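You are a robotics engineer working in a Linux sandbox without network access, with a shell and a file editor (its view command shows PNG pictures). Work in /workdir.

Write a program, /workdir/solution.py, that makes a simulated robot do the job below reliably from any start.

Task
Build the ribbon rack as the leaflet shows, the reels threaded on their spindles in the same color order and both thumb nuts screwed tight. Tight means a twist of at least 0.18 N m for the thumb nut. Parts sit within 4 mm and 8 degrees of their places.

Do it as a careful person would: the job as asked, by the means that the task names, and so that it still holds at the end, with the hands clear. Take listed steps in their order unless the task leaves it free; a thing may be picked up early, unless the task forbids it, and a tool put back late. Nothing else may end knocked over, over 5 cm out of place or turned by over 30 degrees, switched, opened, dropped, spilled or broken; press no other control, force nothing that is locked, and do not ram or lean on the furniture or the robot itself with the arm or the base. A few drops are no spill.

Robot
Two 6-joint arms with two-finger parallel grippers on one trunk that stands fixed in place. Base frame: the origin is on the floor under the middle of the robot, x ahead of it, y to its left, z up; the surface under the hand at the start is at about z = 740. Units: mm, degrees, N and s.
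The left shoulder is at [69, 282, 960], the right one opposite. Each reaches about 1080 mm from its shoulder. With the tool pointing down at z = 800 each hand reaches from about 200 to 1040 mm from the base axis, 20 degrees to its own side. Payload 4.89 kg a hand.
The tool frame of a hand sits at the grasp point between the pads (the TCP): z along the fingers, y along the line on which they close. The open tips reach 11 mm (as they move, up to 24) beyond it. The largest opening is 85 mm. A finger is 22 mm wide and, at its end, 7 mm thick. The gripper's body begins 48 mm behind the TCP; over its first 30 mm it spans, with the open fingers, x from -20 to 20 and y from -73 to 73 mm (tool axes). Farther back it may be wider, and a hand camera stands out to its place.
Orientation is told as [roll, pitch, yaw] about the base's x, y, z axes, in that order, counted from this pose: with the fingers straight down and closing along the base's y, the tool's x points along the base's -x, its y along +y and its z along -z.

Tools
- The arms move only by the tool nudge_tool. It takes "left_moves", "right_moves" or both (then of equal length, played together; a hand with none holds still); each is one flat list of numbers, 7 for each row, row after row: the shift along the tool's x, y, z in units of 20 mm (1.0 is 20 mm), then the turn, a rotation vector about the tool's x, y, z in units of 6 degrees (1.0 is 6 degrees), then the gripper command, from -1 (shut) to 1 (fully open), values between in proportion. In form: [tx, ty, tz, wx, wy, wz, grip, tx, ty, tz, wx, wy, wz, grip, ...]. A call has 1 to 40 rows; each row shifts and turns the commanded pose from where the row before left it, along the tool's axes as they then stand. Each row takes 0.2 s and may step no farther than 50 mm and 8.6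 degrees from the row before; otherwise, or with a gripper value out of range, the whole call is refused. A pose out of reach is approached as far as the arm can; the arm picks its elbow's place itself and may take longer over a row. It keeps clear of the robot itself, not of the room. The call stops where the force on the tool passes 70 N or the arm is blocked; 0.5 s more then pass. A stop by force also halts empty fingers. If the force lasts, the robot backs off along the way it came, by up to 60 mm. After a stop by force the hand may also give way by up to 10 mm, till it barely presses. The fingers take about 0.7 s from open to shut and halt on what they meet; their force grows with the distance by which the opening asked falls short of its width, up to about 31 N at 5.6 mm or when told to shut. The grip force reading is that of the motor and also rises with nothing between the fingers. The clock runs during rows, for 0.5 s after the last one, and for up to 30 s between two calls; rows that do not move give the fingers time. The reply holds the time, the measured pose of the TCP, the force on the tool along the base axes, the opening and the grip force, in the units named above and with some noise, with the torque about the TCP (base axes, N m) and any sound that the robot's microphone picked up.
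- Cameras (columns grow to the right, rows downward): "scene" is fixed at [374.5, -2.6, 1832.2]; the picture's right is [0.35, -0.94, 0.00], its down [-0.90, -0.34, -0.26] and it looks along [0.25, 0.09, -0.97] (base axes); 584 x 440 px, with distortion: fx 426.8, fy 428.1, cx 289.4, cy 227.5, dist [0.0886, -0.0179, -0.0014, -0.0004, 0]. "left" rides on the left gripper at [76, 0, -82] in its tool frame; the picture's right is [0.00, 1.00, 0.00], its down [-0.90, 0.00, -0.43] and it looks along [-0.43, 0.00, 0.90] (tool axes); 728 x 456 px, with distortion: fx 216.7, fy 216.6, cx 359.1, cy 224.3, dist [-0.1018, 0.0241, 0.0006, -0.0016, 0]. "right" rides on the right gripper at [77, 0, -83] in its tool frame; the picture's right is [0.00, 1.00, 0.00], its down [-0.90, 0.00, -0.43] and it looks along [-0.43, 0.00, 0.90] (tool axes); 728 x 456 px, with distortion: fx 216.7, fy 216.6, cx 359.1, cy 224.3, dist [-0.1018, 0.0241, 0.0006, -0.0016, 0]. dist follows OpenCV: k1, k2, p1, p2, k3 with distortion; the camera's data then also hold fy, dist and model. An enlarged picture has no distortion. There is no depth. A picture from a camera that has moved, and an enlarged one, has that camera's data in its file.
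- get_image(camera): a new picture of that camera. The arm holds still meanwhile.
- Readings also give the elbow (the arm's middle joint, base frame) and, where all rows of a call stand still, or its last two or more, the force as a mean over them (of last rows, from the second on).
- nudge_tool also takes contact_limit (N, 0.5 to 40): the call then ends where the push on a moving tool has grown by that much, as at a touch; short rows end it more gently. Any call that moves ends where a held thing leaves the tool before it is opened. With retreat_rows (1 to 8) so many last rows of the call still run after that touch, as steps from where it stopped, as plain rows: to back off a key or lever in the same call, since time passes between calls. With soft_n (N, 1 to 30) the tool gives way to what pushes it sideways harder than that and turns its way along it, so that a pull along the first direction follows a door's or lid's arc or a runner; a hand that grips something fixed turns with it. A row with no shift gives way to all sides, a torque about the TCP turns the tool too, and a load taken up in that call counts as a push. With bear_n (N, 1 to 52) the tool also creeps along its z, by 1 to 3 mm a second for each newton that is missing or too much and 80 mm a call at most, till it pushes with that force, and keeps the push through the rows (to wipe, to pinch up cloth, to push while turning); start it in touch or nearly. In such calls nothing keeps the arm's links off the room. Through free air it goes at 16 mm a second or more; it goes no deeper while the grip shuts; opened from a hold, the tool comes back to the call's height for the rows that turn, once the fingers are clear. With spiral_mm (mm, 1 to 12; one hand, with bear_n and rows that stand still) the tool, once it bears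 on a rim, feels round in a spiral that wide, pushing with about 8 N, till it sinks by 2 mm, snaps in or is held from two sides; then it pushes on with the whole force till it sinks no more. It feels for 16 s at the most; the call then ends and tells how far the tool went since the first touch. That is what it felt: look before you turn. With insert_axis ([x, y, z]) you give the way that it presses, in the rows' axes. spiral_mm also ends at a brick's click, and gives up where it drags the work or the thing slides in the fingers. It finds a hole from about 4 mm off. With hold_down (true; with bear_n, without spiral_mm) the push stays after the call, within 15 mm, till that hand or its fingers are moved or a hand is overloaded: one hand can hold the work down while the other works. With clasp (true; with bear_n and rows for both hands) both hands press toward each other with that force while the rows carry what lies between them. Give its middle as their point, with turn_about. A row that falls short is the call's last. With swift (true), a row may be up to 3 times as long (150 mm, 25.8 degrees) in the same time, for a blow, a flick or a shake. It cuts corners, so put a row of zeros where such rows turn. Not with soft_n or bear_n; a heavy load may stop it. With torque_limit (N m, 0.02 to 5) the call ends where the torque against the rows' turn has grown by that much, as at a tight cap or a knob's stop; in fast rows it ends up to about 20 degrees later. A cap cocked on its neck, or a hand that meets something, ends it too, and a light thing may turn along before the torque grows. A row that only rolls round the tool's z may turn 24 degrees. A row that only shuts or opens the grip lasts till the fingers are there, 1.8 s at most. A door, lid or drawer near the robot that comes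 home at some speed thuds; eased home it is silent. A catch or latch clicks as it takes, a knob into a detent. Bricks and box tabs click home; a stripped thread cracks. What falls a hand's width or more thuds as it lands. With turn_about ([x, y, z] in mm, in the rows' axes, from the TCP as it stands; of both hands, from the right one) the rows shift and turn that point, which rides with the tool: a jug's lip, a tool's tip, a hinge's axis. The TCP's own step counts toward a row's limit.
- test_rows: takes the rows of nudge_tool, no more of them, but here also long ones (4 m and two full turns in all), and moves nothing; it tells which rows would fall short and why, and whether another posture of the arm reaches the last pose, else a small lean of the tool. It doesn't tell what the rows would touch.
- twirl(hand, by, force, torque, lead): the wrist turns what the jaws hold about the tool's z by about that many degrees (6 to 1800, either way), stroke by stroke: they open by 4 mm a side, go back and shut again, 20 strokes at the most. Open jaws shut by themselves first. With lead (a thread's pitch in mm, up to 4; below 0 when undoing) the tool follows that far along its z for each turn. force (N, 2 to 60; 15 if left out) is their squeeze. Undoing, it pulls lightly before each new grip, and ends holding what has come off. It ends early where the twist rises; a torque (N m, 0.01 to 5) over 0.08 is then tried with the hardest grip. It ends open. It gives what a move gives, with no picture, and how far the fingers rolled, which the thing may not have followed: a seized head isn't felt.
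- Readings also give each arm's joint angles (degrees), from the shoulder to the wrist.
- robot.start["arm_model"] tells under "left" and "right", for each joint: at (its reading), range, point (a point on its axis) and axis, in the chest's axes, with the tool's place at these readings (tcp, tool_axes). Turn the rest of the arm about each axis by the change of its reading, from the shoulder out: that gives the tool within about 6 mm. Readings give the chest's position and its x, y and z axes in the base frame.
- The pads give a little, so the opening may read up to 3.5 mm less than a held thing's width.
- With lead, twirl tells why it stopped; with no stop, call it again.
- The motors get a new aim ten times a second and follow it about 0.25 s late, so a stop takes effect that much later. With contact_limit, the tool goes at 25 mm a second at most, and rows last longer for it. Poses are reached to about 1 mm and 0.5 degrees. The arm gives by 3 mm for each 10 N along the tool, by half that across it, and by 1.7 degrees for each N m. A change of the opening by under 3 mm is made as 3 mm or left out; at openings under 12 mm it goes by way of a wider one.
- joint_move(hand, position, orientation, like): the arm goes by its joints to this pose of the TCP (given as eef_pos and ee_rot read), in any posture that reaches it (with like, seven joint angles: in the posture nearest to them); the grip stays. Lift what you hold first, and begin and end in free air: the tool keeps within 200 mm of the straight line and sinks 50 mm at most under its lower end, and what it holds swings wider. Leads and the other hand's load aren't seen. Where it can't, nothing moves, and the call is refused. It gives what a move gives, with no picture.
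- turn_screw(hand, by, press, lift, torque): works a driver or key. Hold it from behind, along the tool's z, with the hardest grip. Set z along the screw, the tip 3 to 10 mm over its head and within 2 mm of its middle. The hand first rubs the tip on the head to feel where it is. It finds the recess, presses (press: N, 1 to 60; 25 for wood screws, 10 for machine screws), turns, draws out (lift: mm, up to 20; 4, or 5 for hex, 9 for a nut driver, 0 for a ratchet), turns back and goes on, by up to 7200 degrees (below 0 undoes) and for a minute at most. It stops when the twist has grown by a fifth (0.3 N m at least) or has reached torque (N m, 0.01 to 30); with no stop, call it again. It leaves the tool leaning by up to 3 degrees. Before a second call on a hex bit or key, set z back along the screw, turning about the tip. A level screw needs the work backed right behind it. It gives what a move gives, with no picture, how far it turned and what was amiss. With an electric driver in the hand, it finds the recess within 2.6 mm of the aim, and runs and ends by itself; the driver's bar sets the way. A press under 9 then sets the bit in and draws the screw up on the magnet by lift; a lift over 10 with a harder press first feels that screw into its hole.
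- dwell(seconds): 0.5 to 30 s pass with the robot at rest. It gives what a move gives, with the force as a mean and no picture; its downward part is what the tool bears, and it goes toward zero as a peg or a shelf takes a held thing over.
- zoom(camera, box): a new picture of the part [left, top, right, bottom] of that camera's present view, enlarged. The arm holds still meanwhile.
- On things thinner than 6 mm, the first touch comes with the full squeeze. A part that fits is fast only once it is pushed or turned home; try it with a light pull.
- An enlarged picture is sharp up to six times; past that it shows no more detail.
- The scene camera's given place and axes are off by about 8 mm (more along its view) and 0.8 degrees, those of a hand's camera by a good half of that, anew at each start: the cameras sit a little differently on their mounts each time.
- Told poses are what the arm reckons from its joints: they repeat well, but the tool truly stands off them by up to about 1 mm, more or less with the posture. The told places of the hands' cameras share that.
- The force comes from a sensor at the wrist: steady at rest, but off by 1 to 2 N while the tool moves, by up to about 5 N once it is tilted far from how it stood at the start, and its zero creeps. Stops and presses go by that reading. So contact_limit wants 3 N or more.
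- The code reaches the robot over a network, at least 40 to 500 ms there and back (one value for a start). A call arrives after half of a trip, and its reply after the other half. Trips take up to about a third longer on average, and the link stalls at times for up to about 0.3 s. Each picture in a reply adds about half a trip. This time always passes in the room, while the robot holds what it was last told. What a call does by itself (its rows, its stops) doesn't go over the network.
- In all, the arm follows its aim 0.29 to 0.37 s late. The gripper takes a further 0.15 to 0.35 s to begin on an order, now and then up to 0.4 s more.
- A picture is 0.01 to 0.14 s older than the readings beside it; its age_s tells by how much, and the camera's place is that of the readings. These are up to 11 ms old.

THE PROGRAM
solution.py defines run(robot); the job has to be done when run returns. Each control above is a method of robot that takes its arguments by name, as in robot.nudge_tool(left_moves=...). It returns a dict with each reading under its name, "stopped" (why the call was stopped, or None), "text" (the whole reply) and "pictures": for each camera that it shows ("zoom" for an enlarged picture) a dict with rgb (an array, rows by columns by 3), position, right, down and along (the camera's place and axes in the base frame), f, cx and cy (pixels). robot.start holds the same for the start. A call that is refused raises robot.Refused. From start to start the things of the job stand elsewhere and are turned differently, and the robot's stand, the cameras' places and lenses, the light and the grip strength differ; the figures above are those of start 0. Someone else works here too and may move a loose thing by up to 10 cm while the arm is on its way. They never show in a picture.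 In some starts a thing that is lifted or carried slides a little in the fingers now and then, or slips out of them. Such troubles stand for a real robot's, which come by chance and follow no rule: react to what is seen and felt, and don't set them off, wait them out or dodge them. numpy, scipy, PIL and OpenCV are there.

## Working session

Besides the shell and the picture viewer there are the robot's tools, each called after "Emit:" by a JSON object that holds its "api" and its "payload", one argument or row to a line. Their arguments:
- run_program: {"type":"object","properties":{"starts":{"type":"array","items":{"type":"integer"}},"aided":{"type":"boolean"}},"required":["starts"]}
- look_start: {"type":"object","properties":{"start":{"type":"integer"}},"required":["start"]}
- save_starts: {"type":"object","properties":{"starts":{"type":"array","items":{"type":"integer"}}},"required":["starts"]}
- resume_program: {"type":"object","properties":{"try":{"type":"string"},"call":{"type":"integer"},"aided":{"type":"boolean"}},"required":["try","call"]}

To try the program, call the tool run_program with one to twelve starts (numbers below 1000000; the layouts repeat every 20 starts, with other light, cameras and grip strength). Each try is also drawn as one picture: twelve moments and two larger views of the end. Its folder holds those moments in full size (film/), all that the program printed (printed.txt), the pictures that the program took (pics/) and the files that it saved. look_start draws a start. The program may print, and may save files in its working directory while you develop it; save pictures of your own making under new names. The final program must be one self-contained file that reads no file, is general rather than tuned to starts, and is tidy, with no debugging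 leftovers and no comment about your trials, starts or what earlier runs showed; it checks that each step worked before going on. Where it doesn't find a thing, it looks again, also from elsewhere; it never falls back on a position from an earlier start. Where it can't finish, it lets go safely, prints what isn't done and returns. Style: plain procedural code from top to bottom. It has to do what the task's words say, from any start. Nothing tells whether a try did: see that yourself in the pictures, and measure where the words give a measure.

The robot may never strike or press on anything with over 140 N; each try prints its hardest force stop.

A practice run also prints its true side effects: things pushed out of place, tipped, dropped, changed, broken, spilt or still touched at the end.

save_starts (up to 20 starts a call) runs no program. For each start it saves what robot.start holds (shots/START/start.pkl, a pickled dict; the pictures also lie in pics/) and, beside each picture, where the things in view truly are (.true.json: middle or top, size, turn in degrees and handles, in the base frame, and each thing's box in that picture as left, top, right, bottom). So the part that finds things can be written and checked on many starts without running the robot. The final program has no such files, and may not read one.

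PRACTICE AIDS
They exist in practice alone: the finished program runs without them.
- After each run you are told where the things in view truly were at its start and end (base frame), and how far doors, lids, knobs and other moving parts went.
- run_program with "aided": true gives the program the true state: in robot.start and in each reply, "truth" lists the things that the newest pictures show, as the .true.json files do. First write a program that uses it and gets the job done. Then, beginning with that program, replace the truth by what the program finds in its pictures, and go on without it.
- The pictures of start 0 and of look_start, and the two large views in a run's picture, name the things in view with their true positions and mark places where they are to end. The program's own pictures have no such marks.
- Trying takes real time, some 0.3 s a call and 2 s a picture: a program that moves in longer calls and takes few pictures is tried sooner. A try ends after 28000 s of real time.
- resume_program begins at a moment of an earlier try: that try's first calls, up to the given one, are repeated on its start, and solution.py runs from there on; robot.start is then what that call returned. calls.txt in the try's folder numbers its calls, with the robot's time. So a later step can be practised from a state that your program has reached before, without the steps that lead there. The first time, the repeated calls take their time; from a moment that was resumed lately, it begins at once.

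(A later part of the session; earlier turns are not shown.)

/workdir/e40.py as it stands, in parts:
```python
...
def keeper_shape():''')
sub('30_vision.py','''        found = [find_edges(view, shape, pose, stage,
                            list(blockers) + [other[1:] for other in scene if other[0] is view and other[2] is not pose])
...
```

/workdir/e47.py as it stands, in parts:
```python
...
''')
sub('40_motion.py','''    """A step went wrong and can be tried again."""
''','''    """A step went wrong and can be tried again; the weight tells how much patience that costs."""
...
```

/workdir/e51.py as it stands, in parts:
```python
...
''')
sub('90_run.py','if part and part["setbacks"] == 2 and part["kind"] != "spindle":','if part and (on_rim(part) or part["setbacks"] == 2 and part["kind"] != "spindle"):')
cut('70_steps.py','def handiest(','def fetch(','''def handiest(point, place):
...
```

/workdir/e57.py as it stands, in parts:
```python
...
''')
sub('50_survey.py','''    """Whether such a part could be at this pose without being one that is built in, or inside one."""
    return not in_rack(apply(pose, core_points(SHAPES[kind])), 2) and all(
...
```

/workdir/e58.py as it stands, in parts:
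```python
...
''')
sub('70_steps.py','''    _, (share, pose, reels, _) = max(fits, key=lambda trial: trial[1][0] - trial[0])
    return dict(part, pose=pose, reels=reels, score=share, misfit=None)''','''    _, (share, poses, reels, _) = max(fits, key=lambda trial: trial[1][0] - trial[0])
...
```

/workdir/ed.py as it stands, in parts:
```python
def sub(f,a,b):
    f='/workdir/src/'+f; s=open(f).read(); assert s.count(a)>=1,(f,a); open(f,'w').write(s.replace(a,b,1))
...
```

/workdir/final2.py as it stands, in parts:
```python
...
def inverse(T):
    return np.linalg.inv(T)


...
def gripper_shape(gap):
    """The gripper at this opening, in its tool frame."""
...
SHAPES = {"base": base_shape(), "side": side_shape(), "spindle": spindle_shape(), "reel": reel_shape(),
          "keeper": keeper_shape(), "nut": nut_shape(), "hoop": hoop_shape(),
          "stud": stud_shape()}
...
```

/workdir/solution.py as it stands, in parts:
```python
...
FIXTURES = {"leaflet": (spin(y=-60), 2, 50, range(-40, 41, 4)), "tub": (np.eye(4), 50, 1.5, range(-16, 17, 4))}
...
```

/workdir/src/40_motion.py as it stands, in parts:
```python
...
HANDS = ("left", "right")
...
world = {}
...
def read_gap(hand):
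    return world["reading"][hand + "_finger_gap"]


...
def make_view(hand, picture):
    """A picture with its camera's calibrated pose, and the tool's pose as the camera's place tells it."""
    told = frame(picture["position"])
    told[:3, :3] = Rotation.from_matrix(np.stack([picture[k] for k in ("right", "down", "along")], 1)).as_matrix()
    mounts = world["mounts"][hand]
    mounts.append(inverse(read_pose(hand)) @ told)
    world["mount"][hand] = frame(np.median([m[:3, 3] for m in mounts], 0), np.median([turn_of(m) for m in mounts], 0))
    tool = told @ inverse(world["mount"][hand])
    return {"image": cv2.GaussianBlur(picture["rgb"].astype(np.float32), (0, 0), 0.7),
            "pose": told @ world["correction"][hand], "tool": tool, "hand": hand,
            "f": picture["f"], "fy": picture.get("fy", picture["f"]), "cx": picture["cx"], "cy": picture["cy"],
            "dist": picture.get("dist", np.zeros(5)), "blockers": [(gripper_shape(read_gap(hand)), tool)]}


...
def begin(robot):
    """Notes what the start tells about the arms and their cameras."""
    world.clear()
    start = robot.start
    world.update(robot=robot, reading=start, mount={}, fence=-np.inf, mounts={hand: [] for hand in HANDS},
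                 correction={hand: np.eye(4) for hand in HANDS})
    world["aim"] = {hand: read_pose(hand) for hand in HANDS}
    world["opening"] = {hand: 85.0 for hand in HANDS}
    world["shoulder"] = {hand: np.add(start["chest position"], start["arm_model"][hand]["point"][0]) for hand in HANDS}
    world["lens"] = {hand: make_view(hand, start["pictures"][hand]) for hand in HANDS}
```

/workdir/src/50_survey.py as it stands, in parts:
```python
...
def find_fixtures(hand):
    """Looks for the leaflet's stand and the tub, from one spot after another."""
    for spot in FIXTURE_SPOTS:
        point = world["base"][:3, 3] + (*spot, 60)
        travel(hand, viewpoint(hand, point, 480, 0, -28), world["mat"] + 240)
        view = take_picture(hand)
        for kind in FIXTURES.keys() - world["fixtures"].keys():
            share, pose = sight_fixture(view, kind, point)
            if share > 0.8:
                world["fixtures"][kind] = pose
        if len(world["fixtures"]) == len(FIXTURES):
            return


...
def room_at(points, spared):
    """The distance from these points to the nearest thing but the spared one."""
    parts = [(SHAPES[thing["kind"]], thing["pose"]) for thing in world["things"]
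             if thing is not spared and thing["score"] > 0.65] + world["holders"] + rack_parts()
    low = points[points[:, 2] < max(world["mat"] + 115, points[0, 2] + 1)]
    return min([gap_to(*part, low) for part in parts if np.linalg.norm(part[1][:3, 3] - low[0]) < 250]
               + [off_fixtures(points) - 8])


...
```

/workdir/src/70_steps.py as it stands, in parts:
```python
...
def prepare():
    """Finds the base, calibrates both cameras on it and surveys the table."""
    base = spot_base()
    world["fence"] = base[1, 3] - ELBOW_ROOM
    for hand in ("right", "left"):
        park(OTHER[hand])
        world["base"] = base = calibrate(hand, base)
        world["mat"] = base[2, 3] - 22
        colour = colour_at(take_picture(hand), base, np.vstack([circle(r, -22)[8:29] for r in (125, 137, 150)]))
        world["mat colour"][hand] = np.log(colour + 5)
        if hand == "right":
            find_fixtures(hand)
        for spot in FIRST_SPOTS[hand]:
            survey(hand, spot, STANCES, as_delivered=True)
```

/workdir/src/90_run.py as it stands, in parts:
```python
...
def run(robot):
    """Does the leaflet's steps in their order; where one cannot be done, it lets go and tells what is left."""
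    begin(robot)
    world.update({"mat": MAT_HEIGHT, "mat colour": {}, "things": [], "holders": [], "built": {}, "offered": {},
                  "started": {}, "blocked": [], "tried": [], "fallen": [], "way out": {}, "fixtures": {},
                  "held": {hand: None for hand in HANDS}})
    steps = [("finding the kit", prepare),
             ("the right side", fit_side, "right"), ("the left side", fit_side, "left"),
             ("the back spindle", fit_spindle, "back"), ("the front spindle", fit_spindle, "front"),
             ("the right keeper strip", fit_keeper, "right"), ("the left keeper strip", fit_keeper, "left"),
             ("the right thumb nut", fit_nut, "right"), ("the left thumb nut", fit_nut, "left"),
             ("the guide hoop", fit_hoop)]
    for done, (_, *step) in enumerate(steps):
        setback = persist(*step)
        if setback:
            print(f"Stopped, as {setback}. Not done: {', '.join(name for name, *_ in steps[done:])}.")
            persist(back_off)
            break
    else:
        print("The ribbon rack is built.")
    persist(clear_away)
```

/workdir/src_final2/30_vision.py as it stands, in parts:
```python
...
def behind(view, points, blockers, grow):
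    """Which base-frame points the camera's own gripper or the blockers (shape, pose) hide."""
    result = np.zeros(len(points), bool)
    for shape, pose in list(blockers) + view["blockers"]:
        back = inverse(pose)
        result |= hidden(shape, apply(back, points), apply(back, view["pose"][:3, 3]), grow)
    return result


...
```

```bash
cd /workdir && cat > /tmp/e.py <<'E'
exec(open('ed.py').read())
sub('40_motion.py','''    tool = told @ inverse(world["mount"][hand])
''','''    tool = told @ inverse(world["mount"][hand])
    leaflet = [(SHAPES[kind], pose) for kind, pose in world["fixtures"].items() if kind == "leaflet"]
''')
sub('40_motion.py','''"blockers": [(gripper_shape(read_gap(hand)), tool)]}''','''"blockers": [(gripper_shape(read_gap(hand)), tool), *leaflet]}''')
sub('40_motion.py','''    world.update(robot=robot, reading=start, mount={}, fence=-np.inf, mounts={hand: [] for hand in HANDS},
                 correction={hand: np.eye(4) for hand in HANDS})''','''    world.update(robot=robot, reading=start, fence=-np.inf, fixtures={}, mount={},
                 mounts={hand: [] for hand in HANDS}, correction={hand: np.eye(4) for hand in HANDS})''')
sub('90_run.py',''' "fixtures": {},''','')
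sub('30_vision.py','''"""Which base-frame points the camera's own gripper or the blockers (shape, pose) hide."""''','''"""Which base-frame points the camera's own gripper, the leaflet or the blockers (shape, pose) hide."""''')
sub('50_survey.py','''        for kind in FIXTURES.keys() - world["fixtures"].keys():''','''        for kind in [kind for kind in FIXTURES if kind not in world["fixtures"]]:''')
sub('50_survey.py','''    """The distance from these points to the nearest thing but the spared one."""''','''    """The distance from these points to the nearest thing but the spared one; the fixtures get a wider berth."""''')
sub('70_steps.py','''"""Finds the base, calibrates both cameras on it and surveys the table."""''','''"""Finds the base, calibrates both cameras on it, and surveys the table for fixtures and parts."""''')
E
python3 /tmp/e.py; cat src/[0-8]*.py src/90_run.py > solution.py; cp solution.py final3.py; rm -rf src_final3; cp -r src src_final3; python3 -m py_compile solution.py; awk 'length>120' solution.py; diff final2.py final3.py
```

```text
190a191,200
> def leaflet_shape():
>     """The leaflet on its stand; the origin is in the middle of its foot, and x runs up the sheet."""
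>     return make_shape([((0, -210, -170), (297, 210, 0))], lines=rectangle(0, 297, -210, 210, 0), spacing=1.5)
> 
> 
> def tub_shape():
>     """The tub of cloths; the origin is in the middle of its rim."""
>     return make_shape([((-133, -133, -58), (133, 133, 0))], lines=rectangle(-133, 133, -133, 133, 0), spacing=1.5)
> 
> 
193c203
<           "stud": stud_shape()}
---
>           "stud": stud_shape(), "leaflet": leaflet_shape(), "tub": tub_shape()}
245a256,258
> # How the things rest that stand behind the mat and that the hands have to keep clear of.
> FIXTURES = {"leaflet": (spin(y=-60), 2, 50, range(-40, 41, 4)), "tub": (np.eye(4), 50, 1.5, range(-16, 17, 4))}
> 
267c280,281
< # Where to look for parts, from the base's middle: at first with each hand, and then for a part that is missing.
---
> # Where to look, from the base's middle: for the fixtures, for the parts with each hand, and for a missing part.
> FIXTURE_SPOTS = [(330, -150), (330, -330), (330, 0)]
348c362
<     """Which base-frame points the camera's own gripper or the blockers (shape, pose) hide."""
---
>     """Which base-frame points the camera's own gripper, the leaflet or the blockers (shape, pose) hide."""
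696a711,715
> def off_fixtures(points):
>     """The distance from these points to the leaflet's stand or the tub."""
>     return min((gap_to(SHAPES[kind], pose, points) for kind, pose in world["fixtures"].items()), default=99)
> 
> 
698,699c717,723
<     """Waypoints that lead up to this height at least, across, and down to the goal."""
<     return [at_height(hand, pose, height) for pose in (world["aim"][hand], goal) if pose[2, 3] < height - 1] + [goal]
---
>     """Waypoints that lead up to this height at least, across clear of the leaflet, and down to the goal."""
>     gripper = gripper_points(world["opening"][hand])
>     routes = [[at_height(hand, pose, z) for pose in (world["aim"][hand], goal) if pose[2, 3] < z - 1] + [goal]
>               for z in height + np.arange(0, 200, 45)]
>     rooms = [min(20, *(off_fixtures(apply(pose, gripper)) for pose in path(hand, way, 30, 15, ease=False)))
>              for way in routes]
>     return next(way for way, room in zip(routes, rooms) if room > max(rooms) - 5)
735a760
>     leaflet = [(SHAPES[kind], pose) for kind, pose in world["fixtures"].items() if kind == "leaflet"]
739c764
<             "dist": picture.get("dist", np.zeros(5)), "blockers": [(gripper_shape(read_gap(hand)), tool)]}
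---
>             "dist": picture.get("dist", np.zeros(5)), "blockers": [(gripper_shape(read_gap(hand)), tool), *leaflet]}
764,765c789,790
<     world.update(robot=robot, reading=start, mount={}, fence=-np.inf, mounts={hand: [] for hand in HANDS},
<                  correction={hand: np.eye(4) for hand in HANDS})
---
>     world.update(robot=robot, reading=start, fence=-np.inf, fixtures={}, mount={},
>                  mounts={hand: [] for hand in HANDS}, correction={hand: np.eye(4) for hand in HANDS})
782a808
>     gripper = gripper_points(world["opening"][hand])
786c812
<             if pose[2, 3] > world["mat"] + 130:
---
>             if pose[2, 3] > world["mat"] + 130 and off_fixtures(apply(pose, gripper)) > 25:
1085a1112,1137
> def sight_fixture(view, kind, centre):
>     """The likeliest place (share, pose) behind the base for the leaflet's stand or the tub."""
>     shape, (attitude, height, band, yaws) = SHAPES[kind], FIXTURES[kind]
>     hits = search(view, shape, attitude, world["mat"] + height, centre, 520, yaws, band)
>     fits = []
>     for pose in [pose for _, pose in hits if pose[0, 3] > world["base"][0, 3] + 140][:15]:
>         for loose in (3, 1):
>             pose, share = fit([view], shape, pose, loose * in_own_axes(attitude, (5, 5, 1, 0.2, 0.3, 1)), 10 * loose)
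>         fits.append((share - out_of_sight(view, shape, pose), pose))
>     return max(fits, key=lambda trial: trial[0], default=(0, None))
> 
> 
> def find_fixtures(hand):
>     """Looks for the leaflet's stand and the tub, from one spot after another."""
>     for spot in FIXTURE_SPOTS:
>         point = world["base"][:3, 3] + (*spot, 60)
>         travel(hand, viewpoint(hand, point, 480, 0, -28), world["mat"] + 240)
>         view = take_picture(hand)
>         for kind in [kind for kind in FIXTURES if kind not in world["fixtures"]]:
>             share, pose = sight_fixture(view, kind, point)
>             if share > 0.8:
>                 world["fixtures"][kind] = pose
>         if len(world["fixtures"]) == len(FIXTURES):
>             return
> 
> 
1178c1230
<     """The distance from these points to the nearest thing but the spared one."""
---
>     """The distance from these points to the nearest thing but the spared one; the fixtures get a wider berth."""
1182c1234,1235
<     return min([gap_to(*part, low) for part in parts if np.linalg.norm(part[1][:3, 3] - low[0]) < 250], default=99)
---
>     return min([gap_to(*part, low) for part in parts if np.linalg.norm(part[1][:3, 3] - low[0]) < 250]
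>                + [off_fixtures(points) - 8])
1836c1889
<     """Finds the base, calibrates both cameras on it and surveys the table."""
---
>     """Finds the base, calibrates both cameras on it, and surveys the table for fixtures and parts."""
1844a1898,1899
>         if hand == "right":
>             find_fixtures(hand)
```

Emit:
{"api": "run_program", "payload": {
  "starts": [460,461,462,463,464,465,466,467,468,469]
}}

```text
start 460: the program ran to its end; ended at 1577 s after 569 calls; force stops 0; side effects: none; picture: runs/067_start460/film.png
truly, at the start (base frame, mm): rack base middle [735.0, 50.0, 759.0], turned -90.0 degrees; slotted side middle [775.0, 205.0, 793.0], turned -90.0 degrees; keeper strip middle [732.0, 344.0, 756.0], turned 84.0 degrees; slotted side middle [775.0, 265.0, 793.0], turned -90.0 degrees; keeper strip middle [628.0, 466.0, 752.0], turned -15.0 degrees; spindle middle [765.0, 386.0, 765.0], turned 90.0 degrees; ribbon reel middle [770.0, -230.0, 759.0], turned 25.0 degrees; ribbon reel middle [600.0, -130.0, 759.0], turned -90.0 degrees; ribbon reel middle [544.0, -47.0, 759.0], turned 87.0 degrees; ribbon reel middle [817.0, -106.0, 759.0], turned 94.0 degrees; spindle middle [765.0, 436.0, 765.0], turned 90.0 degrees; ribbon reel middle [634.0, -246.0, 759.0], turned 149.0 degrees; ribbon reel middle [787.0, -325.0, 759.0], turned -48.0 degrees; ribbon reel middle [700.0, -130.0, 759.0], turned -90.0 degrees; ribbon reel middle [621.0, -355.0, 759.0], turned 159.0 degrees; guide hoop middle [585.0, 235.0, 774.0], turned -90.0 degrees
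truly, at the end (base frame, mm): rack base middle [736.0, 50.0, 759.0], turned -90.0 degrees; slotted side middle [750.0, -19.0, 797.0], turned -89.0 degrees; keeper strip middle [751.0, -19.0, 825.0], turned 90.0 degrees; slotted side middle [749.0, 119.0, 797.0], turned -89.0 degrees; keeper strip middle [749.0, 118.0, 825.0], turned -89.0 degrees; spindle middle [714.0, 48.0, 805.0], turned 180.0 degrees; ribbon reel middle [714.0, 95.0, 803.0], turned 0.0 degrees; ribbon reel middle [714.0, 73.0, 803.0], turned 180.0 degrees; ribbon reel middle [714.0, 23.0, 803.0], turned 180.0 degrees; ribbon reel middle [714.0, 1.0, 803.0], turned 180.0 degrees; spindle middle [786.0, 48.0, 805.0], turned 180.0 degrees; ribbon reel middle [786.0, 95.0, 803.0], turned 0.0 degrees; ribbon reel middle [786.0, 73.0, 803.0], turned 180.0 degrees; ribbon reel middle [786.0, 23.0, 803.0], turned 0.0 degrees; ribbon reel middle [786.0, 1.0, 803.0], turned -180.0 degrees; guide hoop middle [663.0, 49.0, 778.0], turned -90.0 degrees
The ribbon rack is built.

start 461: the program ran to its end; ended at 1580 s after 583 calls; force stops 0; side effects: none; picture: runs/067_start461/film.png
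truly, at the start (base frame, mm): rack base middle [676.0, -46.0, 759.0], turned -91.0 degrees; slotted side middle [719.0, 108.0, 793.0], turned -91.0 degrees; keeper strip middle [492.0, 168.0, 756.0], turned 165.0 degrees; slotted side middle [720.0, 168.0, 793.0], turned -91.0 degrees; keeper strip middle [671.0, 229.0, 756.0], turned -66.0 degrees; spindle middle [712.0, 289.0, 765.0], turned 89.0 degrees; ribbon reel middle [736.0, -317.0, 759.0], turned -91.0 degrees; ribbon reel middle [485.0, -177.0, 759.0], turned 111.0 degrees; ribbon reel middle [511.0, -403.0, 759.0], turned 57.0 degrees; ribbon reel middle [738.0, -227.0, 759.0], turned -91.0 degrees; spindle middle [713.0, 339.0, 765.0], turned 89.0 degrees; ribbon reel middle [512.0, -309.0, 759.0], turned -173.0 degrees; ribbon reel middle [785.0, -407.0, 759.0], turned 123.0 degrees; ribbon reel middle [624.0, -197.0, 759.0], turned 108.0 degrees; ribbon reel middle [608.0, -323.0, 759.0], turned -35.0 degrees; guide hoop middle [530.0, 142.0, 774.0], turned -91.0 degrees
truly, at the end (base frame, mm): rack base middle [677.0, -46.0, 759.0], turned -91.0 degrees; slotted side middle [690.0, -115.0, 797.0], turned -90.0 degrees; keeper strip middle [691.0, 23.0, 825.0], turned 91.0 degrees; slotted side middle [691.0, 23.0, 797.0], turned -90.0 degrees; keeper strip middle [690.0, -115.0, 825.0], turned -90.0 degrees; spindle middle [726.0, -48.0, 805.0], turned 0.0 degrees; ribbon reel middle [654.0, -1.0, 803.0], turned 180.0 degrees; ribbon reel middle [654.0, -23.0, 803.0], turned 0.0 degrees; ribbon reel middle [654.0, -73.0, 803.0], turned 180.0 degrees; ribbon reel middle [654.0, -95.0, 803.0], turned 0.0 degrees; spindle middle [654.0, -48.0, 805.0], turned 0.0 degrees; ribbon reel middle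 [727.0, -1.0, 803.0], turned 180.0 degrees; ribbon reel middle [726.0, -23.0, 803.0], turned 0.0 degrees; ribbon reel middle [727.0, -73.0, 803.0], turned 180.0 degrees; ribbon reel middle [727.0, -95.0, 803.0], turned 0.0 degrees; guide hoop middle [605.0, -45.0, 778.0], turned -91.0 degrees
The ribbon rack is built.

start 462: the program ran to its end; ended at 957 s after 432 calls; force stops 0; side effects: none; picture: runs/067_start462/film.png
truly, at the start (base frame, mm): rack base middle [735.0, -50.0, 759.0], turned -90.0 degrees; slotted side middle [775.0, 105.0, 793.0], turned -90.0 degrees; keeper strip middle [637.0, 147.0, 756.0], turned 2.0 degrees; slotted side middle [775.0, 165.0, 793.0], turned -90.0 degrees; keeper strip middle [628.0, 351.0, 756.0], turned -153.0 degrees; spindle middle [765.0, 286.0, 765.0], turned 90.0 degrees; ribbon reel middle [864.0, -315.0, 759.0], turned -178.0 degrees; ribbon reel middle [586.0, -187.0, 759.0], turned -32.0 degrees; ribbon reel middle [628.0, -286.0, 759.0], turned 51.0 degrees; ribbon reel middle [800.0, -230.0, 759.0], turned -90.0 degrees; spindle middle [765.0, 336.0, 765.0], turned 90.0 degrees; ribbon reel middle [571.0, -395.0, 759.0], turned 42.0 degrees; ribbon reel middle [781.0, -377.0, 759.0], turned -47.0 degrees; ribbon reel middle [715.0, -204.0, 759.0], turned -80.0 degrees; ribbon reel middle [735.0, -492.0, 757.0], turned 12.0 degrees; guide hoop middle [585.0, 135.0, 774.0], turned -90.0 degrees
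truly, at the end (base frame, mm): rack base middle [735.0, -50.0, 759.0], turned -90.0 degrees; slotted side middle [749.0, -119.0, 797.0], turned -90.0 degrees; keeper strip middle [637.0, 147.0, 756.0], turned 2.0 degrees; slotted side middle [749.0, 19.0, 797.0], turned -90.0 degrees; keeper strip middle [628.0, 351.0, 756.0], turned -153.0 degrees; spindle middle [766.0, 303.0, 775.0], turned -174.0 degrees; ribbon reel middle [762.0, 350.0, 775.0], turned 0.0 degrees; ribbon reel middle [764.0, 328.0, 775.0], turned -180.0 degrees; ribbon reel middle [770.0, 271.0, 775.0], turned -180.0 degrees; ribbon reel middle [772.0, 248.0, 775.0], turned 1.0 degrees; spindle middle [785.0, -49.0, 805.0], turned 180.0 degrees; ribbon reel middle [785.0, -2.0, 803.0], turned 0.0 degrees; ribbon reel middle [785.0, -24.0, 803.0], turned 180.0 degrees; ribbon reel middle [785.0, -74.0, 803.0], turned 0.0 degrees; ribbon reel middle [785.0, -96.0, 803.0], turned 0.0 degrees; guide hoop middle [585.0, 135.0, 774.0], turned -90.0 degrees
Stopped, as the right hand did not get there: it presses on something. Not done: the front spindle, the right keeper strip, the left keeper strip, the right thumb nut, the left thumb nut, the guide hoop.

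start 463: the program ran to its end; ended at 1615 s after 639 calls; force stops 0; side effects: none; picture: runs/067_start463/film.png
truly, at the start (base frame, mm): rack base middle [785.0, -100.0, 759.0], turned -90.0 degrees; slotted side middle [825.0, 55.0, 793.0], turned -90.0 degrees; keeper strip middle [563.0, 238.0, 748.0], turned 8.0 degrees; slotted side middle [825.0, 115.0, 793.0], turned -90.0 degrees; keeper strip middle [720.0, 94.0, 756.0], turned -154.0 degrees; spindle middle [815.0, 236.0, 765.0], turned 90.0 degrees; ribbon reel middle [973.0, -362.0, 751.0], turned -146.0 degrees; ribbon reel middle [616.0, -70.0, 759.0], turned -24.0 degrees; ribbon reel middle [749.0, -371.0, 759.0], turned 31.0 degrees; ribbon reel middle [871.0, -251.0, 759.0], turned 104.0 degrees; spindle middle [815.0, 286.0, 765.0], turned 90.0 degrees; ribbon reel middle [574.0, -407.0, 757.0], turned -71.0 degrees; ribbon reel middle [670.0, -523.0, 759.0], turned 122.0 degrees; ribbon reel middle [746.0, -244.0, 759.0], turned 12.0 degrees; ribbon reel middle [799.0, -539.0, 757.0], turned 101.0 degrees; guide hoop middle [635.0, 85.0, 774.0], turned -90.0 degrees
truly, at the end (base frame, mm): rack base middle [785.0, -100.0, 759.0], turned -90.0 degrees; slotted side middle [799.0, -169.0, 797.0], turned -90.0 degrees; keeper strip middle [800.0, -30.0, 825.0], turned -90.0 degrees; slotted side middle [799.0, -31.0, 797.0], turned -90.0 degrees; keeper strip middle [799.0, -169.0, 825.0], turned 90.0 degrees; spindle middle [764.0, -100.0, 805.0], turned -180.0 degrees; ribbon reel middle [764.0, -53.0, 803.0], turned -180.0 degrees; ribbon reel middle [764.0, -75.0, 803.0], turned -180.0 degrees; ribbon reel middle [764.0, -125.0, 803.0], turned -180.0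 degrees; ribbon reel middle [764.0, -147.0, 803.0], turned -180.0 degrees; spindle middle [835.0, -101.0, 805.0], turned -180.0 degrees; ribbon reel middle [835.0, -54.0, 803.0], turned -180.0 degrees; ribbon reel middle [835.0, -76.0, 803.0], turned 0.0 degrees; ribbon reel middle [835.0, -126.0, 803.0], turned -180.0 degrees; ribbon reel middle [835.0, -148.0, 803.0], turned -180.0 degrees; guide hoop middle [713.0, -99.0, 778.0], turned -90.0 degrees
The ribbon rack is built.

start 464: the program ran to its end; ended at 1543 s after 601 calls; force stops 0; side effects: none; picture: runs/067_start464/film.png
truly, at the start (base frame, mm): rack base middle [585.0, -100.0, 759.0], turned -90.0 degrees; slotted side middle [625.0, 55.0, 793.0], turned -90.0 degrees; keeper strip middle [419.0, 290.0, 756.0], turned -13.0 degrees; slotted side middle [625.0, 115.0, 793.0], turned -90.0 degrees; keeper strip middle [492.0, 201.0, 756.0], turned 171.0 degrees; spindle middle [615.0, 236.0, 765.0], turned 90.0 degrees; ribbon reel middle [728.0, -371.0, 757.0], turned 143.0 degrees; ribbon reel middle [428.0, -143.0, 759.0], turned 110.0 degrees; ribbon reel middle [421.0, -455.0, 759.0], turned 160.0 degrees; ribbon reel middle [640.0, -310.0, 759.0], turned 1.0 degrees; spindle middle [615.0, 286.0, 765.0], turned 90.0 degrees; ribbon reel middle [551.0, -509.0, 759.0], turned -179.0 degrees; ribbon reel middle [660.0, -523.0, 759.0], turned -8.0 degrees; ribbon reel middle [550.0, -280.0, 759.0], turned -90.0 degrees; ribbon reel middle [556.0, -412.0, 759.0], turned -141.0 degrees; guide hoop middle [435.0, 85.0, 774.0], turned -90.0 degrees
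truly, at the end (base frame, mm): rack base middle [583.0, -99.0, 759.0], turned -91.0 degrees; slotted side middle [595.0, -168.0, 797.0], turned -91.0 degrees; keeper strip middle [598.0, -31.0, 825.0], turned -91.0 degrees; slotted side middle [598.0, -30.0, 797.0], turned -91.0 degrees; keeper strip middle [595.0, -168.0, 825.0], turned -91.0 degrees; spindle middle [560.0, -101.0, 805.0], turned 179.0 degrees; ribbon reel middle [561.0, -54.0, 803.0], turned -1.0 degrees; ribbon reel middle [560.0, -76.0, 803.0], turned -1.0 degrees; ribbon reel middle [560.0, -126.0, 803.0], turned -1.0 degrees; ribbon reel middle [559.0, -148.0, 803.0], turned -1.0 degrees; spindle middle [633.0, -102.0, 805.0], turned 178.0 degrees; ribbon reel middle [634.0, -55.0, 803.0], turned 178.0 degrees; ribbon reel middle [633.0, -77.0, 803.0], turned -2.0 degrees; ribbon reel middle [632.0, -127.0, 803.0], turned -2.0 degrees; guide hoop middle [511.0, -97.0, 778.0], turned -91.0 degrees; thumb nut middle [598.0, -30.0, 840.0], turned 48.0 degrees
The ribbon rack is built.

start 465: the program ran to its end; ended at 1664 s after 582 calls; force stops 0; side effects: none; picture: runs/067_start465/film.png
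truly, at the start (base frame, mm): rack base middle [735.0, -50.0, 759.0], turned -90.0 degrees; slotted side middle [775.0, 105.0, 793.0], turned -90.0 degrees; keeper strip middle [536.0, 90.0, 756.0], turned -11.0 degrees; slotted side middle [775.0, 165.0, 793.0], turned -90.0 degrees; keeper strip middle [560.0, 310.0, 752.0], turned -76.0 degrees; spindle middle [765.0, 286.0, 765.0], turned 90.0 degrees; ribbon reel middle [795.0, -333.0, 759.0], turned -105.0 degrees; ribbon reel middle [626.0, -194.0, 759.0], turned -100.0 degrees; ribbon reel middle [596.0, -435.0, 759.0], turned -69.0 degrees; ribbon reel middle [810.0, -198.0, 759.0], turned -103.0 degrees; spindle middle [765.0, 336.0, 765.0], turned 90.0 degrees; ribbon reel middle [542.0, -199.0, 759.0], turned 79.0 degrees; ribbon reel middle [798.0, -460.0, 759.0], turned -138.0 degrees; ribbon reel middle [723.0, -190.0, 759.0], turned -93.0 degrees; ribbon reel middle [714.0, -313.0, 759.0], turned -173.0 degrees; guide hoop middle [585.0, 135.0, 774.0], turned -90.0 degrees
truly, at the end (base frame, mm): rack base middle [735.0, -50.0, 759.0], turned -90.0 degrees; slotted side middle [748.0, -119.0, 797.0], turned -90.0 degrees; keeper strip middle [748.0, -119.0, 825.0], turned -90.0 degrees; slotted side middle [748.0, 19.0, 797.0], turned -90.0 degrees; keeper strip middle [748.0, 19.0, 825.0], turned -90.0 degrees; spindle middle [784.0, -52.0, 805.0], turned -180.0 degrees; ribbon reel middle [713.0, -4.0, 803.0], turned -180.0 degrees; ribbon reel middle [713.0, -26.0, 803.0], turned -180.0 degrees; ribbon reel middle [713.0, -76.0, 803.0], turned 0.0 degrees; ribbon reel middle [713.0, -98.0, 803.0], turned 0.0 degrees; spindle middle [713.0, -51.0, 805.0], turned -180.0 degrees; ribbon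 reel middle [783.0, -5.0, 803.0], turned 0.0 degrees; ribbon reel middle [784.0, -27.0, 803.0], turned -180.0 degrees; ribbon reel middle [784.0, -77.0, 803.0], turned -180.0 degrees; ribbon reel middle [784.0, -99.0, 803.0], turned 0.0 degrees; guide hoop middle [663.0, -49.0, 778.0], turned -90.0 degrees
The ribbon rack is built.

start 466: the program ran to its end; ended at 1505 s after 567 calls; force stops 0; side effects: none; picture: runs/067_start466/film.png
truly, at the start (base frame, mm): rack base middle [635.0, 0.0, 759.0], turned -90.0 degrees; slotted side middle [675.0, 155.0, 793.0], turned -90.0 degrees; keeper strip middle [669.0, 429.0, 756.0], turned -80.0 degrees; slotted side middle [675.0, 215.0, 793.0], turned -90.0 degrees; keeper strip middle [438.0, 238.0, 756.0], turned -167.0 degrees; spindle middle [665.0, 336.0, 765.0], turned 90.0 degrees; ribbon reel middle [752.0, -279.0, 759.0], turned 60.0 degrees; ribbon reel middle [425.0, -112.0, 757.0], turned 55.0 degrees; ribbon reel middle [519.0, -380.0, 759.0], turned 159.0 degrees; ribbon reel middle [732.0, -195.0, 759.0], turned -90.0 degrees; spindle middle [665.0, 386.0, 765.0], turned 90.0 degrees; ribbon reel middle [607.0, -350.0, 759.0], turned -71.0 degrees; ribbon reel middle [485.0, -202.0, 759.0], turned 72.0 degrees; ribbon reel middle [583.0, -158.0, 759.0], turned 14.0 degrees; ribbon reel middle [605.0, -258.0, 759.0], turned -75.0 degrees; guide hoop middle [485.0, 185.0, 774.0], turned -90.0 degrees
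truly, at the end (base frame, mm): rack base middle [635.0, 0.0, 759.0], turned -90.0 degrees; slotted side middle [649.0, -69.0, 797.0], turned -90.0 degrees; keeper strip middle [649.0, -69.0, 825.0], turned -89.0 degrees; slotted side middle [648.0, 69.0, 797.0], turned -89.0 degrees; keeper strip middle [648.0, 69.0, 825.0], turned -89.0 degrees; spindle middle [685.0, 1.0, 805.0], turned -180.0 degrees; ribbon reel middle [612.0, 48.0, 803.0], turned 0.0 degrees; ribbon reel middle [613.0, 26.0, 803.0], turned 0.0 degrees; ribbon reel middle [613.0, -24.0, 803.0], turned -180.0 degrees; ribbon reel middle [613.0, -46.0, 803.0], turned 0.0 degrees; spindle middle [613.0, 1.0, 805.0], turned -180.0 degrees; ribbon reel middle [685.0, 48.0, 803.0], turned -180.0 degrees; ribbon reel middle [686.0, 26.0, 803.0], turned 0.0 degrees; ribbon reel middle [685.0, -24.0, 803.0], turned 0.0 degrees; ribbon reel middle [685.0, -46.0, 803.0], turned 0.0 degrees; guide hoop middle [562.0, 0.0, 779.0], turned -90.0 degrees
The ribbon rack is built.

start 467: the program ran to its end; ended at 1673 s after 571 calls; force stops 0; side effects: none; picture: runs/067_start467/film.png
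truly, at the start (base frame, mm): rack base middle [735.0, -50.0, 759.0], turned -90.0 degrees; slotted side middle [775.0, 105.0, 793.0], turned -90.0 degrees; keeper strip middle [567.0, 347.0, 756.0], turned 161.0 degrees; slotted side middle [775.0, 165.0, 793.0], turned -90.0 degrees; keeper strip middle [647.0, 228.0, 756.0], turned 170.0 degrees; spindle middle [765.0, 286.0, 765.0], turned 90.0 degrees; ribbon reel middle [844.0, -325.0, 759.0], turned -82.0 degrees; ribbon reel middle [565.0, -235.0, 759.0], turned 122.0 degrees; ribbon reel middle [654.0, -381.0, 759.0], turned -90.0 degrees; ribbon reel middle [800.0, -230.0, 759.0], turned -90.0 degrees; spindle middle [765.0, 336.0, 765.0], turned 90.0 degrees; ribbon reel middle [565.0, -372.0, 759.0], turned -137.0 degrees; ribbon reel middle [787.0, -440.0, 759.0], turned -24.0 degrees; ribbon reel middle [700.0, -230.0, 759.0], turned -90.0 degrees; ribbon reel middle [730.0, -334.0, 759.0], turned -95.0 degrees; guide hoop middle [585.0, 135.0, 774.0], turned -90.0 degrees
truly, at the end (base frame, mm): rack base middle [735.0, -50.0, 759.0], turned -90.0 degrees; slotted side middle [749.0, -119.0, 797.0], turned -89.0 degrees; keeper strip middle [748.0, 20.0, 825.0], turned 91.0 degrees; slotted side middle [748.0, 20.0, 797.0], turned -89.0 degrees; keeper strip middle [748.0, -118.0, 825.0], turned 90.0 degrees; spindle middle [784.0, -51.0, 805.0], turned -180.0 degrees; ribbon reel middle [712.0, -4.0, 803.0], turned -179.0 degrees; ribbon reel middle [713.0, -26.0, 803.0], turned 1.0 degrees; ribbon reel middle [713.0, -76.0, 803.0], turned 0.0 degrees; ribbon reel middle [713.0, -98.0, 803.0], turned 0.0 degrees; spindle middle [712.0, -51.0, 805.0], turned -179.0 degrees; ribbon reel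 middle [784.0, -4.0, 803.0], turned -180.0 degrees; ribbon reel middle [784.0, -26.0, 803.0], turned -180.0 degrees; ribbon reel middle [784.0, -76.0, 803.0], turned 0.0 degrees; ribbon reel middle [784.0, -98.0, 803.0], turned 0.0 degrees; guide hoop middle [662.0, -49.0, 778.0], turned -90.0 degrees
The ribbon rack is built.

start 468: the program ran to its end; ended at 623 s after 189 calls; force stops 0; side effects: none; picture: runs/067_start468/film.png
truly, at the start (base frame, mm): rack base middle [735.0, 0.0, 759.0], turned -90.0 degrees; slotted side middle [775.0, 155.0, 793.0], turned -90.0 degrees; keeper strip middle [533.0, 249.0, 752.0], turned -160.0 degrees; slotted side middle [775.0, 215.0, 793.0], turned -90.0 degrees; keeper strip middle [566.0, 422.0, 752.0], turned -44.0 degrees; spindle middle [765.0, 336.0, 765.0], turned 90.0 degrees; ribbon reel middle [808.0, -265.0, 759.0], turned -63.0 degrees; ribbon reel middle [542.0, -230.0, 759.0], turned 123.0 degrees; ribbon reel middle [632.0, -406.0, 759.0], turned 15.0 degrees; ribbon reel middle [800.0, -180.0, 759.0], turned -90.0 degrees; spindle middle [765.0, 386.0, 765.0], turned 90.0 degrees; ribbon reel middle [567.0, -39.0, 759.0], turned -148.0 degrees; ribbon reel middle [807.0, -437.0, 757.0], turned -150.0 degrees; ribbon reel middle [700.0, -180.0, 759.0], turned -90.0 degrees; ribbon reel middle [688.0, -260.0, 759.0], turned 2.0 degrees; guide hoop middle [585.0, 185.0, 774.0], turned -90.0 degrees
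truly, at the end (base frame, mm): rack base middle [734.0, -16.0, 759.0], turned -94.0 degrees; slotted side middle [782.0, 125.0, 767.0], turned -90.0 degrees; keeper strip middle [533.0, 249.0, 752.0], turned -160.0 degrees; slotted side middle [743.0, -86.0, 797.0], turned -94.0 degrees; keeper strip middle [566.0, 422.0, 752.0], turned -44.0 degrees; spindle middle [765.0, 336.0, 765.0], turned 90.0 degrees; ribbon reel middle [808.0, -265.0, 759.0], turned -63.0 degrees; ribbon reel middle [542.0, -230.0, 759.0], turned 123.0 degrees; ribbon reel middle [632.0, -406.0, 759.0], turned 15.0 degrees; ribbon reel middle [800.0, -180.0, 759.0], turned -90.0 degrees; spindle middle [765.0, 386.0, 765.0], turned 90.0 degrees; ribbon reel middle [567.0, -39.0, 759.0], turned -148.0 degrees; ribbon reel middle [807.0, -437.0, 757.0], turned -150.0 degrees; ribbon reel middle [700.0, -180.0, 759.0], turned -90.0 degrees; ribbon reel middle [688.0, -260.0, 759.0], turned 2.0 degrees; guide hoop middle [585.0, 185.0, 774.0], turned -90.0 degrees
Stopped, as no side was found. Not done: the left side, the back spindle, the front spindle, the right keeper strip, the left keeper strip, the right thumb nut, the left thumb nut, the guide hoop.

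start 469: the program ran to its end; ended at 1509 s after 558 calls; force stops 0; side effects: none; picture: runs/067_start469/film.png
truly, at the start (base frame, mm): rack base middle [635.0, 50.0, 759.0], turned -90.0 degrees; slotted side middle [675.0, 205.0, 793.0], turned -90.0 degrees; keeper strip middle [465.0, 423.0, 756.0], turned -18.0 degrees; slotted side middle [675.0, 265.0, 793.0], turned -90.0 degrees; keeper strip middle [530.0, 395.0, 756.0], turned 0.0 degrees; spindle middle [665.0, 386.0, 765.0], turned 90.0 degrees; ribbon reel middle [725.0, -222.0, 759.0], turned 127.0 degrees; ribbon reel middle [457.0, -105.0, 759.0], turned 47.0 degrees; ribbon reel middle [617.0, -310.0, 759.0], turned -94.0 degrees; ribbon reel middle [700.0, -130.0, 759.0], turned -90.0 degrees; spindle middle [665.0, 436.0, 765.0], turned 90.0 degrees; ribbon reel middle [489.0, -323.0, 759.0], turned 122.0 degrees; ribbon reel middle [746.0, -372.0, 759.0], turned 169.0 degrees; ribbon reel middle [475.0, 43.0, 759.0], turned -112.0 degrees; ribbon reel middle [443.0, -204.0, 759.0], turned -87.0 degrees; guide hoop middle [485.0, 235.0, 774.0], turned -90.0 degrees
truly, at the end (base frame, mm): rack base middle [636.0, 51.0, 759.0], turned -90.0 degrees; slotted side middle [650.0, -18.0, 797.0], turned -90.0 degrees; keeper strip middle [649.0, 119.0, 825.0], turned -90.0 degrees; slotted side middle [649.0, 120.0, 797.0], turned -90.0 degrees; keeper strip middle [650.0, -18.0, 825.0], turned -90.0 degrees; spindle middle [685.0, 49.0, 805.0], turned -180.0 degrees; ribbon reel middle [614.0, 98.0, 803.0], turned 0.0 degrees; ribbon reel middle [614.0, 76.0, 803.0], turned 0.0 degrees; ribbon reel middle [614.0, 26.0, 803.0], turned 0.0 degrees; ribbon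 reel middle [614.0, 4.0, 803.0], turned 0.0 degrees; spindle middle [614.0, 51.0, 805.0], turned -180.0 degrees; ribbon reel middle [685.0, 96.0, 803.0], turned 0.0 degrees; ribbon reel middle [685.0, 74.0, 803.0], turned 0.0 degrees; ribbon reel middle [685.0, 24.0, 803.0], turned 0.0 degrees; ribbon reel middle [685.0, 2.0, 803.0], turned 0.0 degrees; guide hoop middle [563.0, 51.0, 778.0], turned -90.0 degrees
The ribbon rack is built.
```

```bash
cd /workdir && cat seq.py; sed -n '378,432p' runs/067_start462/calls.txt | cut -c1-260
```

```text
import glob,sys,cv2,numpy as np,json
def pics(d):
    calls=[l.split() for l in open(d+'/calls.txt')]
    pc=[int(c[0]) for c in calls if c[-1] in('zoom','get_image')]
    fs=[f for f in sorted(glob.glob(d+'/pics/*.png'),key=lambda f:int(f.split('/')[-1].split('_')[0])) if not f.split('/')[-1].startswith('000')]
    assert len(pc)==len(fs),(len(pc),len(fs))
    return calls,dict(zip(pc,fs))
if __name__=='__main__':
    d=sys.argv[1]; a,b=int(sys.argv[2]),int(sys.argv[3]); cols=int(sys.argv[4]); W=1800//cols; H=W*456//728
    calls,P=pics(d); ims=[]
    for n,f in P.items():
        if a<=n<=b:
            im=cv2.resize(cv2.imread(f),(W,H),interpolation=cv2.INTER_AREA); cv2.putText(im,str(n),(5,22),0,0.7,(0,0,255),2); ims.append(im)
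    while len(ims)%cols: ims.append(ims[0]*0)
    cv2.imwrite('v/m.png',np.vstack([np.hstack(ims[i:i+cols]) for i in range(0,len(ims),cols)]))
    print(' '.join(f"{c[0]}{c[-1][0]}{float(c[1])-float(p[1]):.1f}" for p,c in zip(calls,calls[1:]) if a<=int(c[0])<=b))
378 857.9 s nudge_tool
379 861.2 s nudge_tool
380 861.6 s zoom
381 862.0 s zoom
382 866.3 s nudge_tool
383 866.6 s test_rows
384 870.6 s nudge_tool
385 872.4 s dwell
386 874.2 s nudge_tool
387 874.5 s test_rows
388 876.3 s nudge_tool
389 878.1 s dwell
390 879.9 s nudge_tool
391 880.2 s test_rows
392 882.0 s nudge_tool
393 883.8 s dwell
394 885.5 s nudge_tool
395 885.9 s test_rows
396 887.6 s nudge_tool
397 889.4 s dwell
398 891.2 s nudge_tool
399 891.5 s test_rows
400 893.3 s nudge_tool
401 895.1 s dwell
402 896.9 s nudge_tool
403 897.2 s test_rows
404 898.9 s nudge_tool
405 900.7 s dwell
406 902.5 s nudge_tool
407 902.9 s test_rows
408 904.6 s nudge_tool
409 906.4 s dwell
410 908.3 s nudge_tool
411 908.6 s test_rows
412 910.4 s nudge_tool
413 912.3 s dwell
414 914.0 s nudge_tool
415 914.4 s test_rows
416 916.1 s nudge_tool
417 918.0 s dwell
418 919.7 s nudge_tool
419 920.0 s test_rows
420 921.8 s nudge_tool
421 923.7 s dwell
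422 925.4 s nudge_tool
423 925.8 s test_rows
424 927.6 s nudge_tool
425 929.4 s dwell
426 931.1 s nudge_tool
427 935.1 s nudge_tool
428 941.5 s nudge_tool
429 948.6 s nudge_tool
430 950.2 s nudge_tool
431 952.4 s nudge_tool
432 957.2 s nudge_tool
```

```bash
cd /workdir && sed -n '60,125p' runs/067_start468/calls.txt | cut -c1-200
```

```text
60 194.1 s nudge_tool
61 196.7 s nudge_tool
62 199.6 s nudge_tool
63 200.0 s zoom
64 202.6 s nudge_tool
65 203.0 s zoom
66 206.5 s nudge_tool
67 207.0 s zoom
68 209.8 s nudge_tool
69 210.2 s zoom
70 224.5 s nudge_tool
71 224.9 s zoom
72 227.2 s nudge_tool
73 231.3 s nudge_tool
74 233.2 s nudge_tool
75 235.5 s nudge_tool
76 238.7 s nudge_tool
77 240.0 s nudge_tool
78 241.7 s nudge_tool
79 244.0 s nudge_tool
80 244.5 s zoom
81 247.4 s nudge_tool
82 247.9 s zoom
83 250.6 s nudge_tool
84 251.1 s zoom
85 252.8 s nudge_tool
86 254.1 s nudge_tool
87 256.8 s nudge_tool
88 257.2 s zoom
89 260.0 s nudge_tool
90 260.4 s zoom
91 269.2 s get_image
92 275.9 s nudge_tool
93 276.4 s zoom
94 279.1 s nudge_tool
95 279.6 s zoom
96 290.9 s get_image
97 299.0 s nudge_tool
98 299.4 s zoom
99 302.8 s nudge_tool
100 303.2 s zoom
101 315.1 s nudge_tool
102 315.5 s zoom
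103 317.8 s nudge_tool
104 320.1 s nudge_tool
105 323.0 s nudge_tool
106 326.6 s nudge_tool
107 327.9 s nudge_tool
108 329.2 s nudge_tool
109 332.3 s nudge_tool
110 335.7 s nudge_tool
111 336.1 s zoom
112 340.1 s nudge_tool
113 340.5 s zoom
114 348.5 s get_image
115 355.5 s nudge_tool
116 355.9 s get_image
117 361.2 s nudge_tool
118 361.6 s get_image
119 370.1 s nudge_tool
120 373.6 s nudge_tool
121 374.1 s get_image
122 381.5 s nudge_tool
123 381.9 s get_image
124 389.9 s nudge_tool
125 390.3 s get_image
```

```bash
cd /workdir && python3 seq.py runs/067_start462 340 432 4; ls runs/067_start462 runs/067_start462/film; cp v/m.png v/a.png; python3 seq.py runs/067_start468 63 118 5
```

```text
340n2.2 341n2.1 342t0.3 343n5.4 344n6.8 345z0.3 346z0.5 347n2.7 348z0.4 349n2.1 350n2.7 351n3.6 352n1.9 353n3.6 354z0.3 355z0.5 356n4.2 357n1.9 358n3.0 359z0.3 360n2.6 361z0.3 362n4.0 363z0.3 364n2.0 365n2.1 366n2.2 367n2.1 368t0.4 369n5.4 370n2.1 371z0.4 372z0.4 373n2.8 374z0.4 375n2.1 376n2.7 377n2.6 378n1.5 379n3.3 380z0.4 381z0.4 382n4.3 383t0.3 384n4.0 385d1.8 386n1.8 387t0.3 388n1.8 389d1.8 390n1.8 391t0.3 392n1.8 393d1.8 394n1.7 395t0.4 396n1.7 397d1.8 398n1.8 399t0.3 400n1.8 401d1.8 402n1.8 403t0.3 404n1.7 405d1.8 406n1.8 407t0.4 408n1.7 409d1.8 410n1.9 411t0.3 412n1.8 413d1.9 414n1.7 415t0.4 416n1.7 417d1.9 418n1.7 419t0.3 420n1.8 421d1.9 422n1.7 423t0.4 424n1.8 425d1.8 426n1.7 427n4.0 428n6.4 429n7.1 430n1.6 431n2.2 432n4.8
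runs/067_start462:
calls.txt
film
film.png
pics
printed.txt
solution.py

runs/067_start462/film:
00_0s.png
01_30s.png
02_82s.png
03_117s.png
04_158s.png
05_227s.png
06_287s.png
07_399s.png
08_503s.png
09_630s.png
10_872s.png
11_957s.png
63z0.4 64n2.6 65z0.4 66n3.5 67z0.5 68n2.8 69z0.4 70n14.3 71z0.4 72n2.3 73n4.1 74n1.9 75n2.3 76n3.2 77n1.3 78n1.7 79n2.3 80z0.5 81n2.9 82z0.5 83n2.7 84z0.5 85n1.7 86n1.3 87n2.7 88z0.4 89n2.8 90z0.4 91g8.8 92n6.7 93z0.5 94n2.7 95z0.5 96g11.3 97n8.1 98z0.4 99n3.4 100z0.4 101n11.9 102z0.4 103n2.3 104n2.3 105n2.9 106n3.6 107n1.3 108n1.3 109n3.1 110n3.4 111z0.4 112n4.0 113z0.4 114g8.0 115n7.0 116g0.4 117n5.3 118g0.4
```

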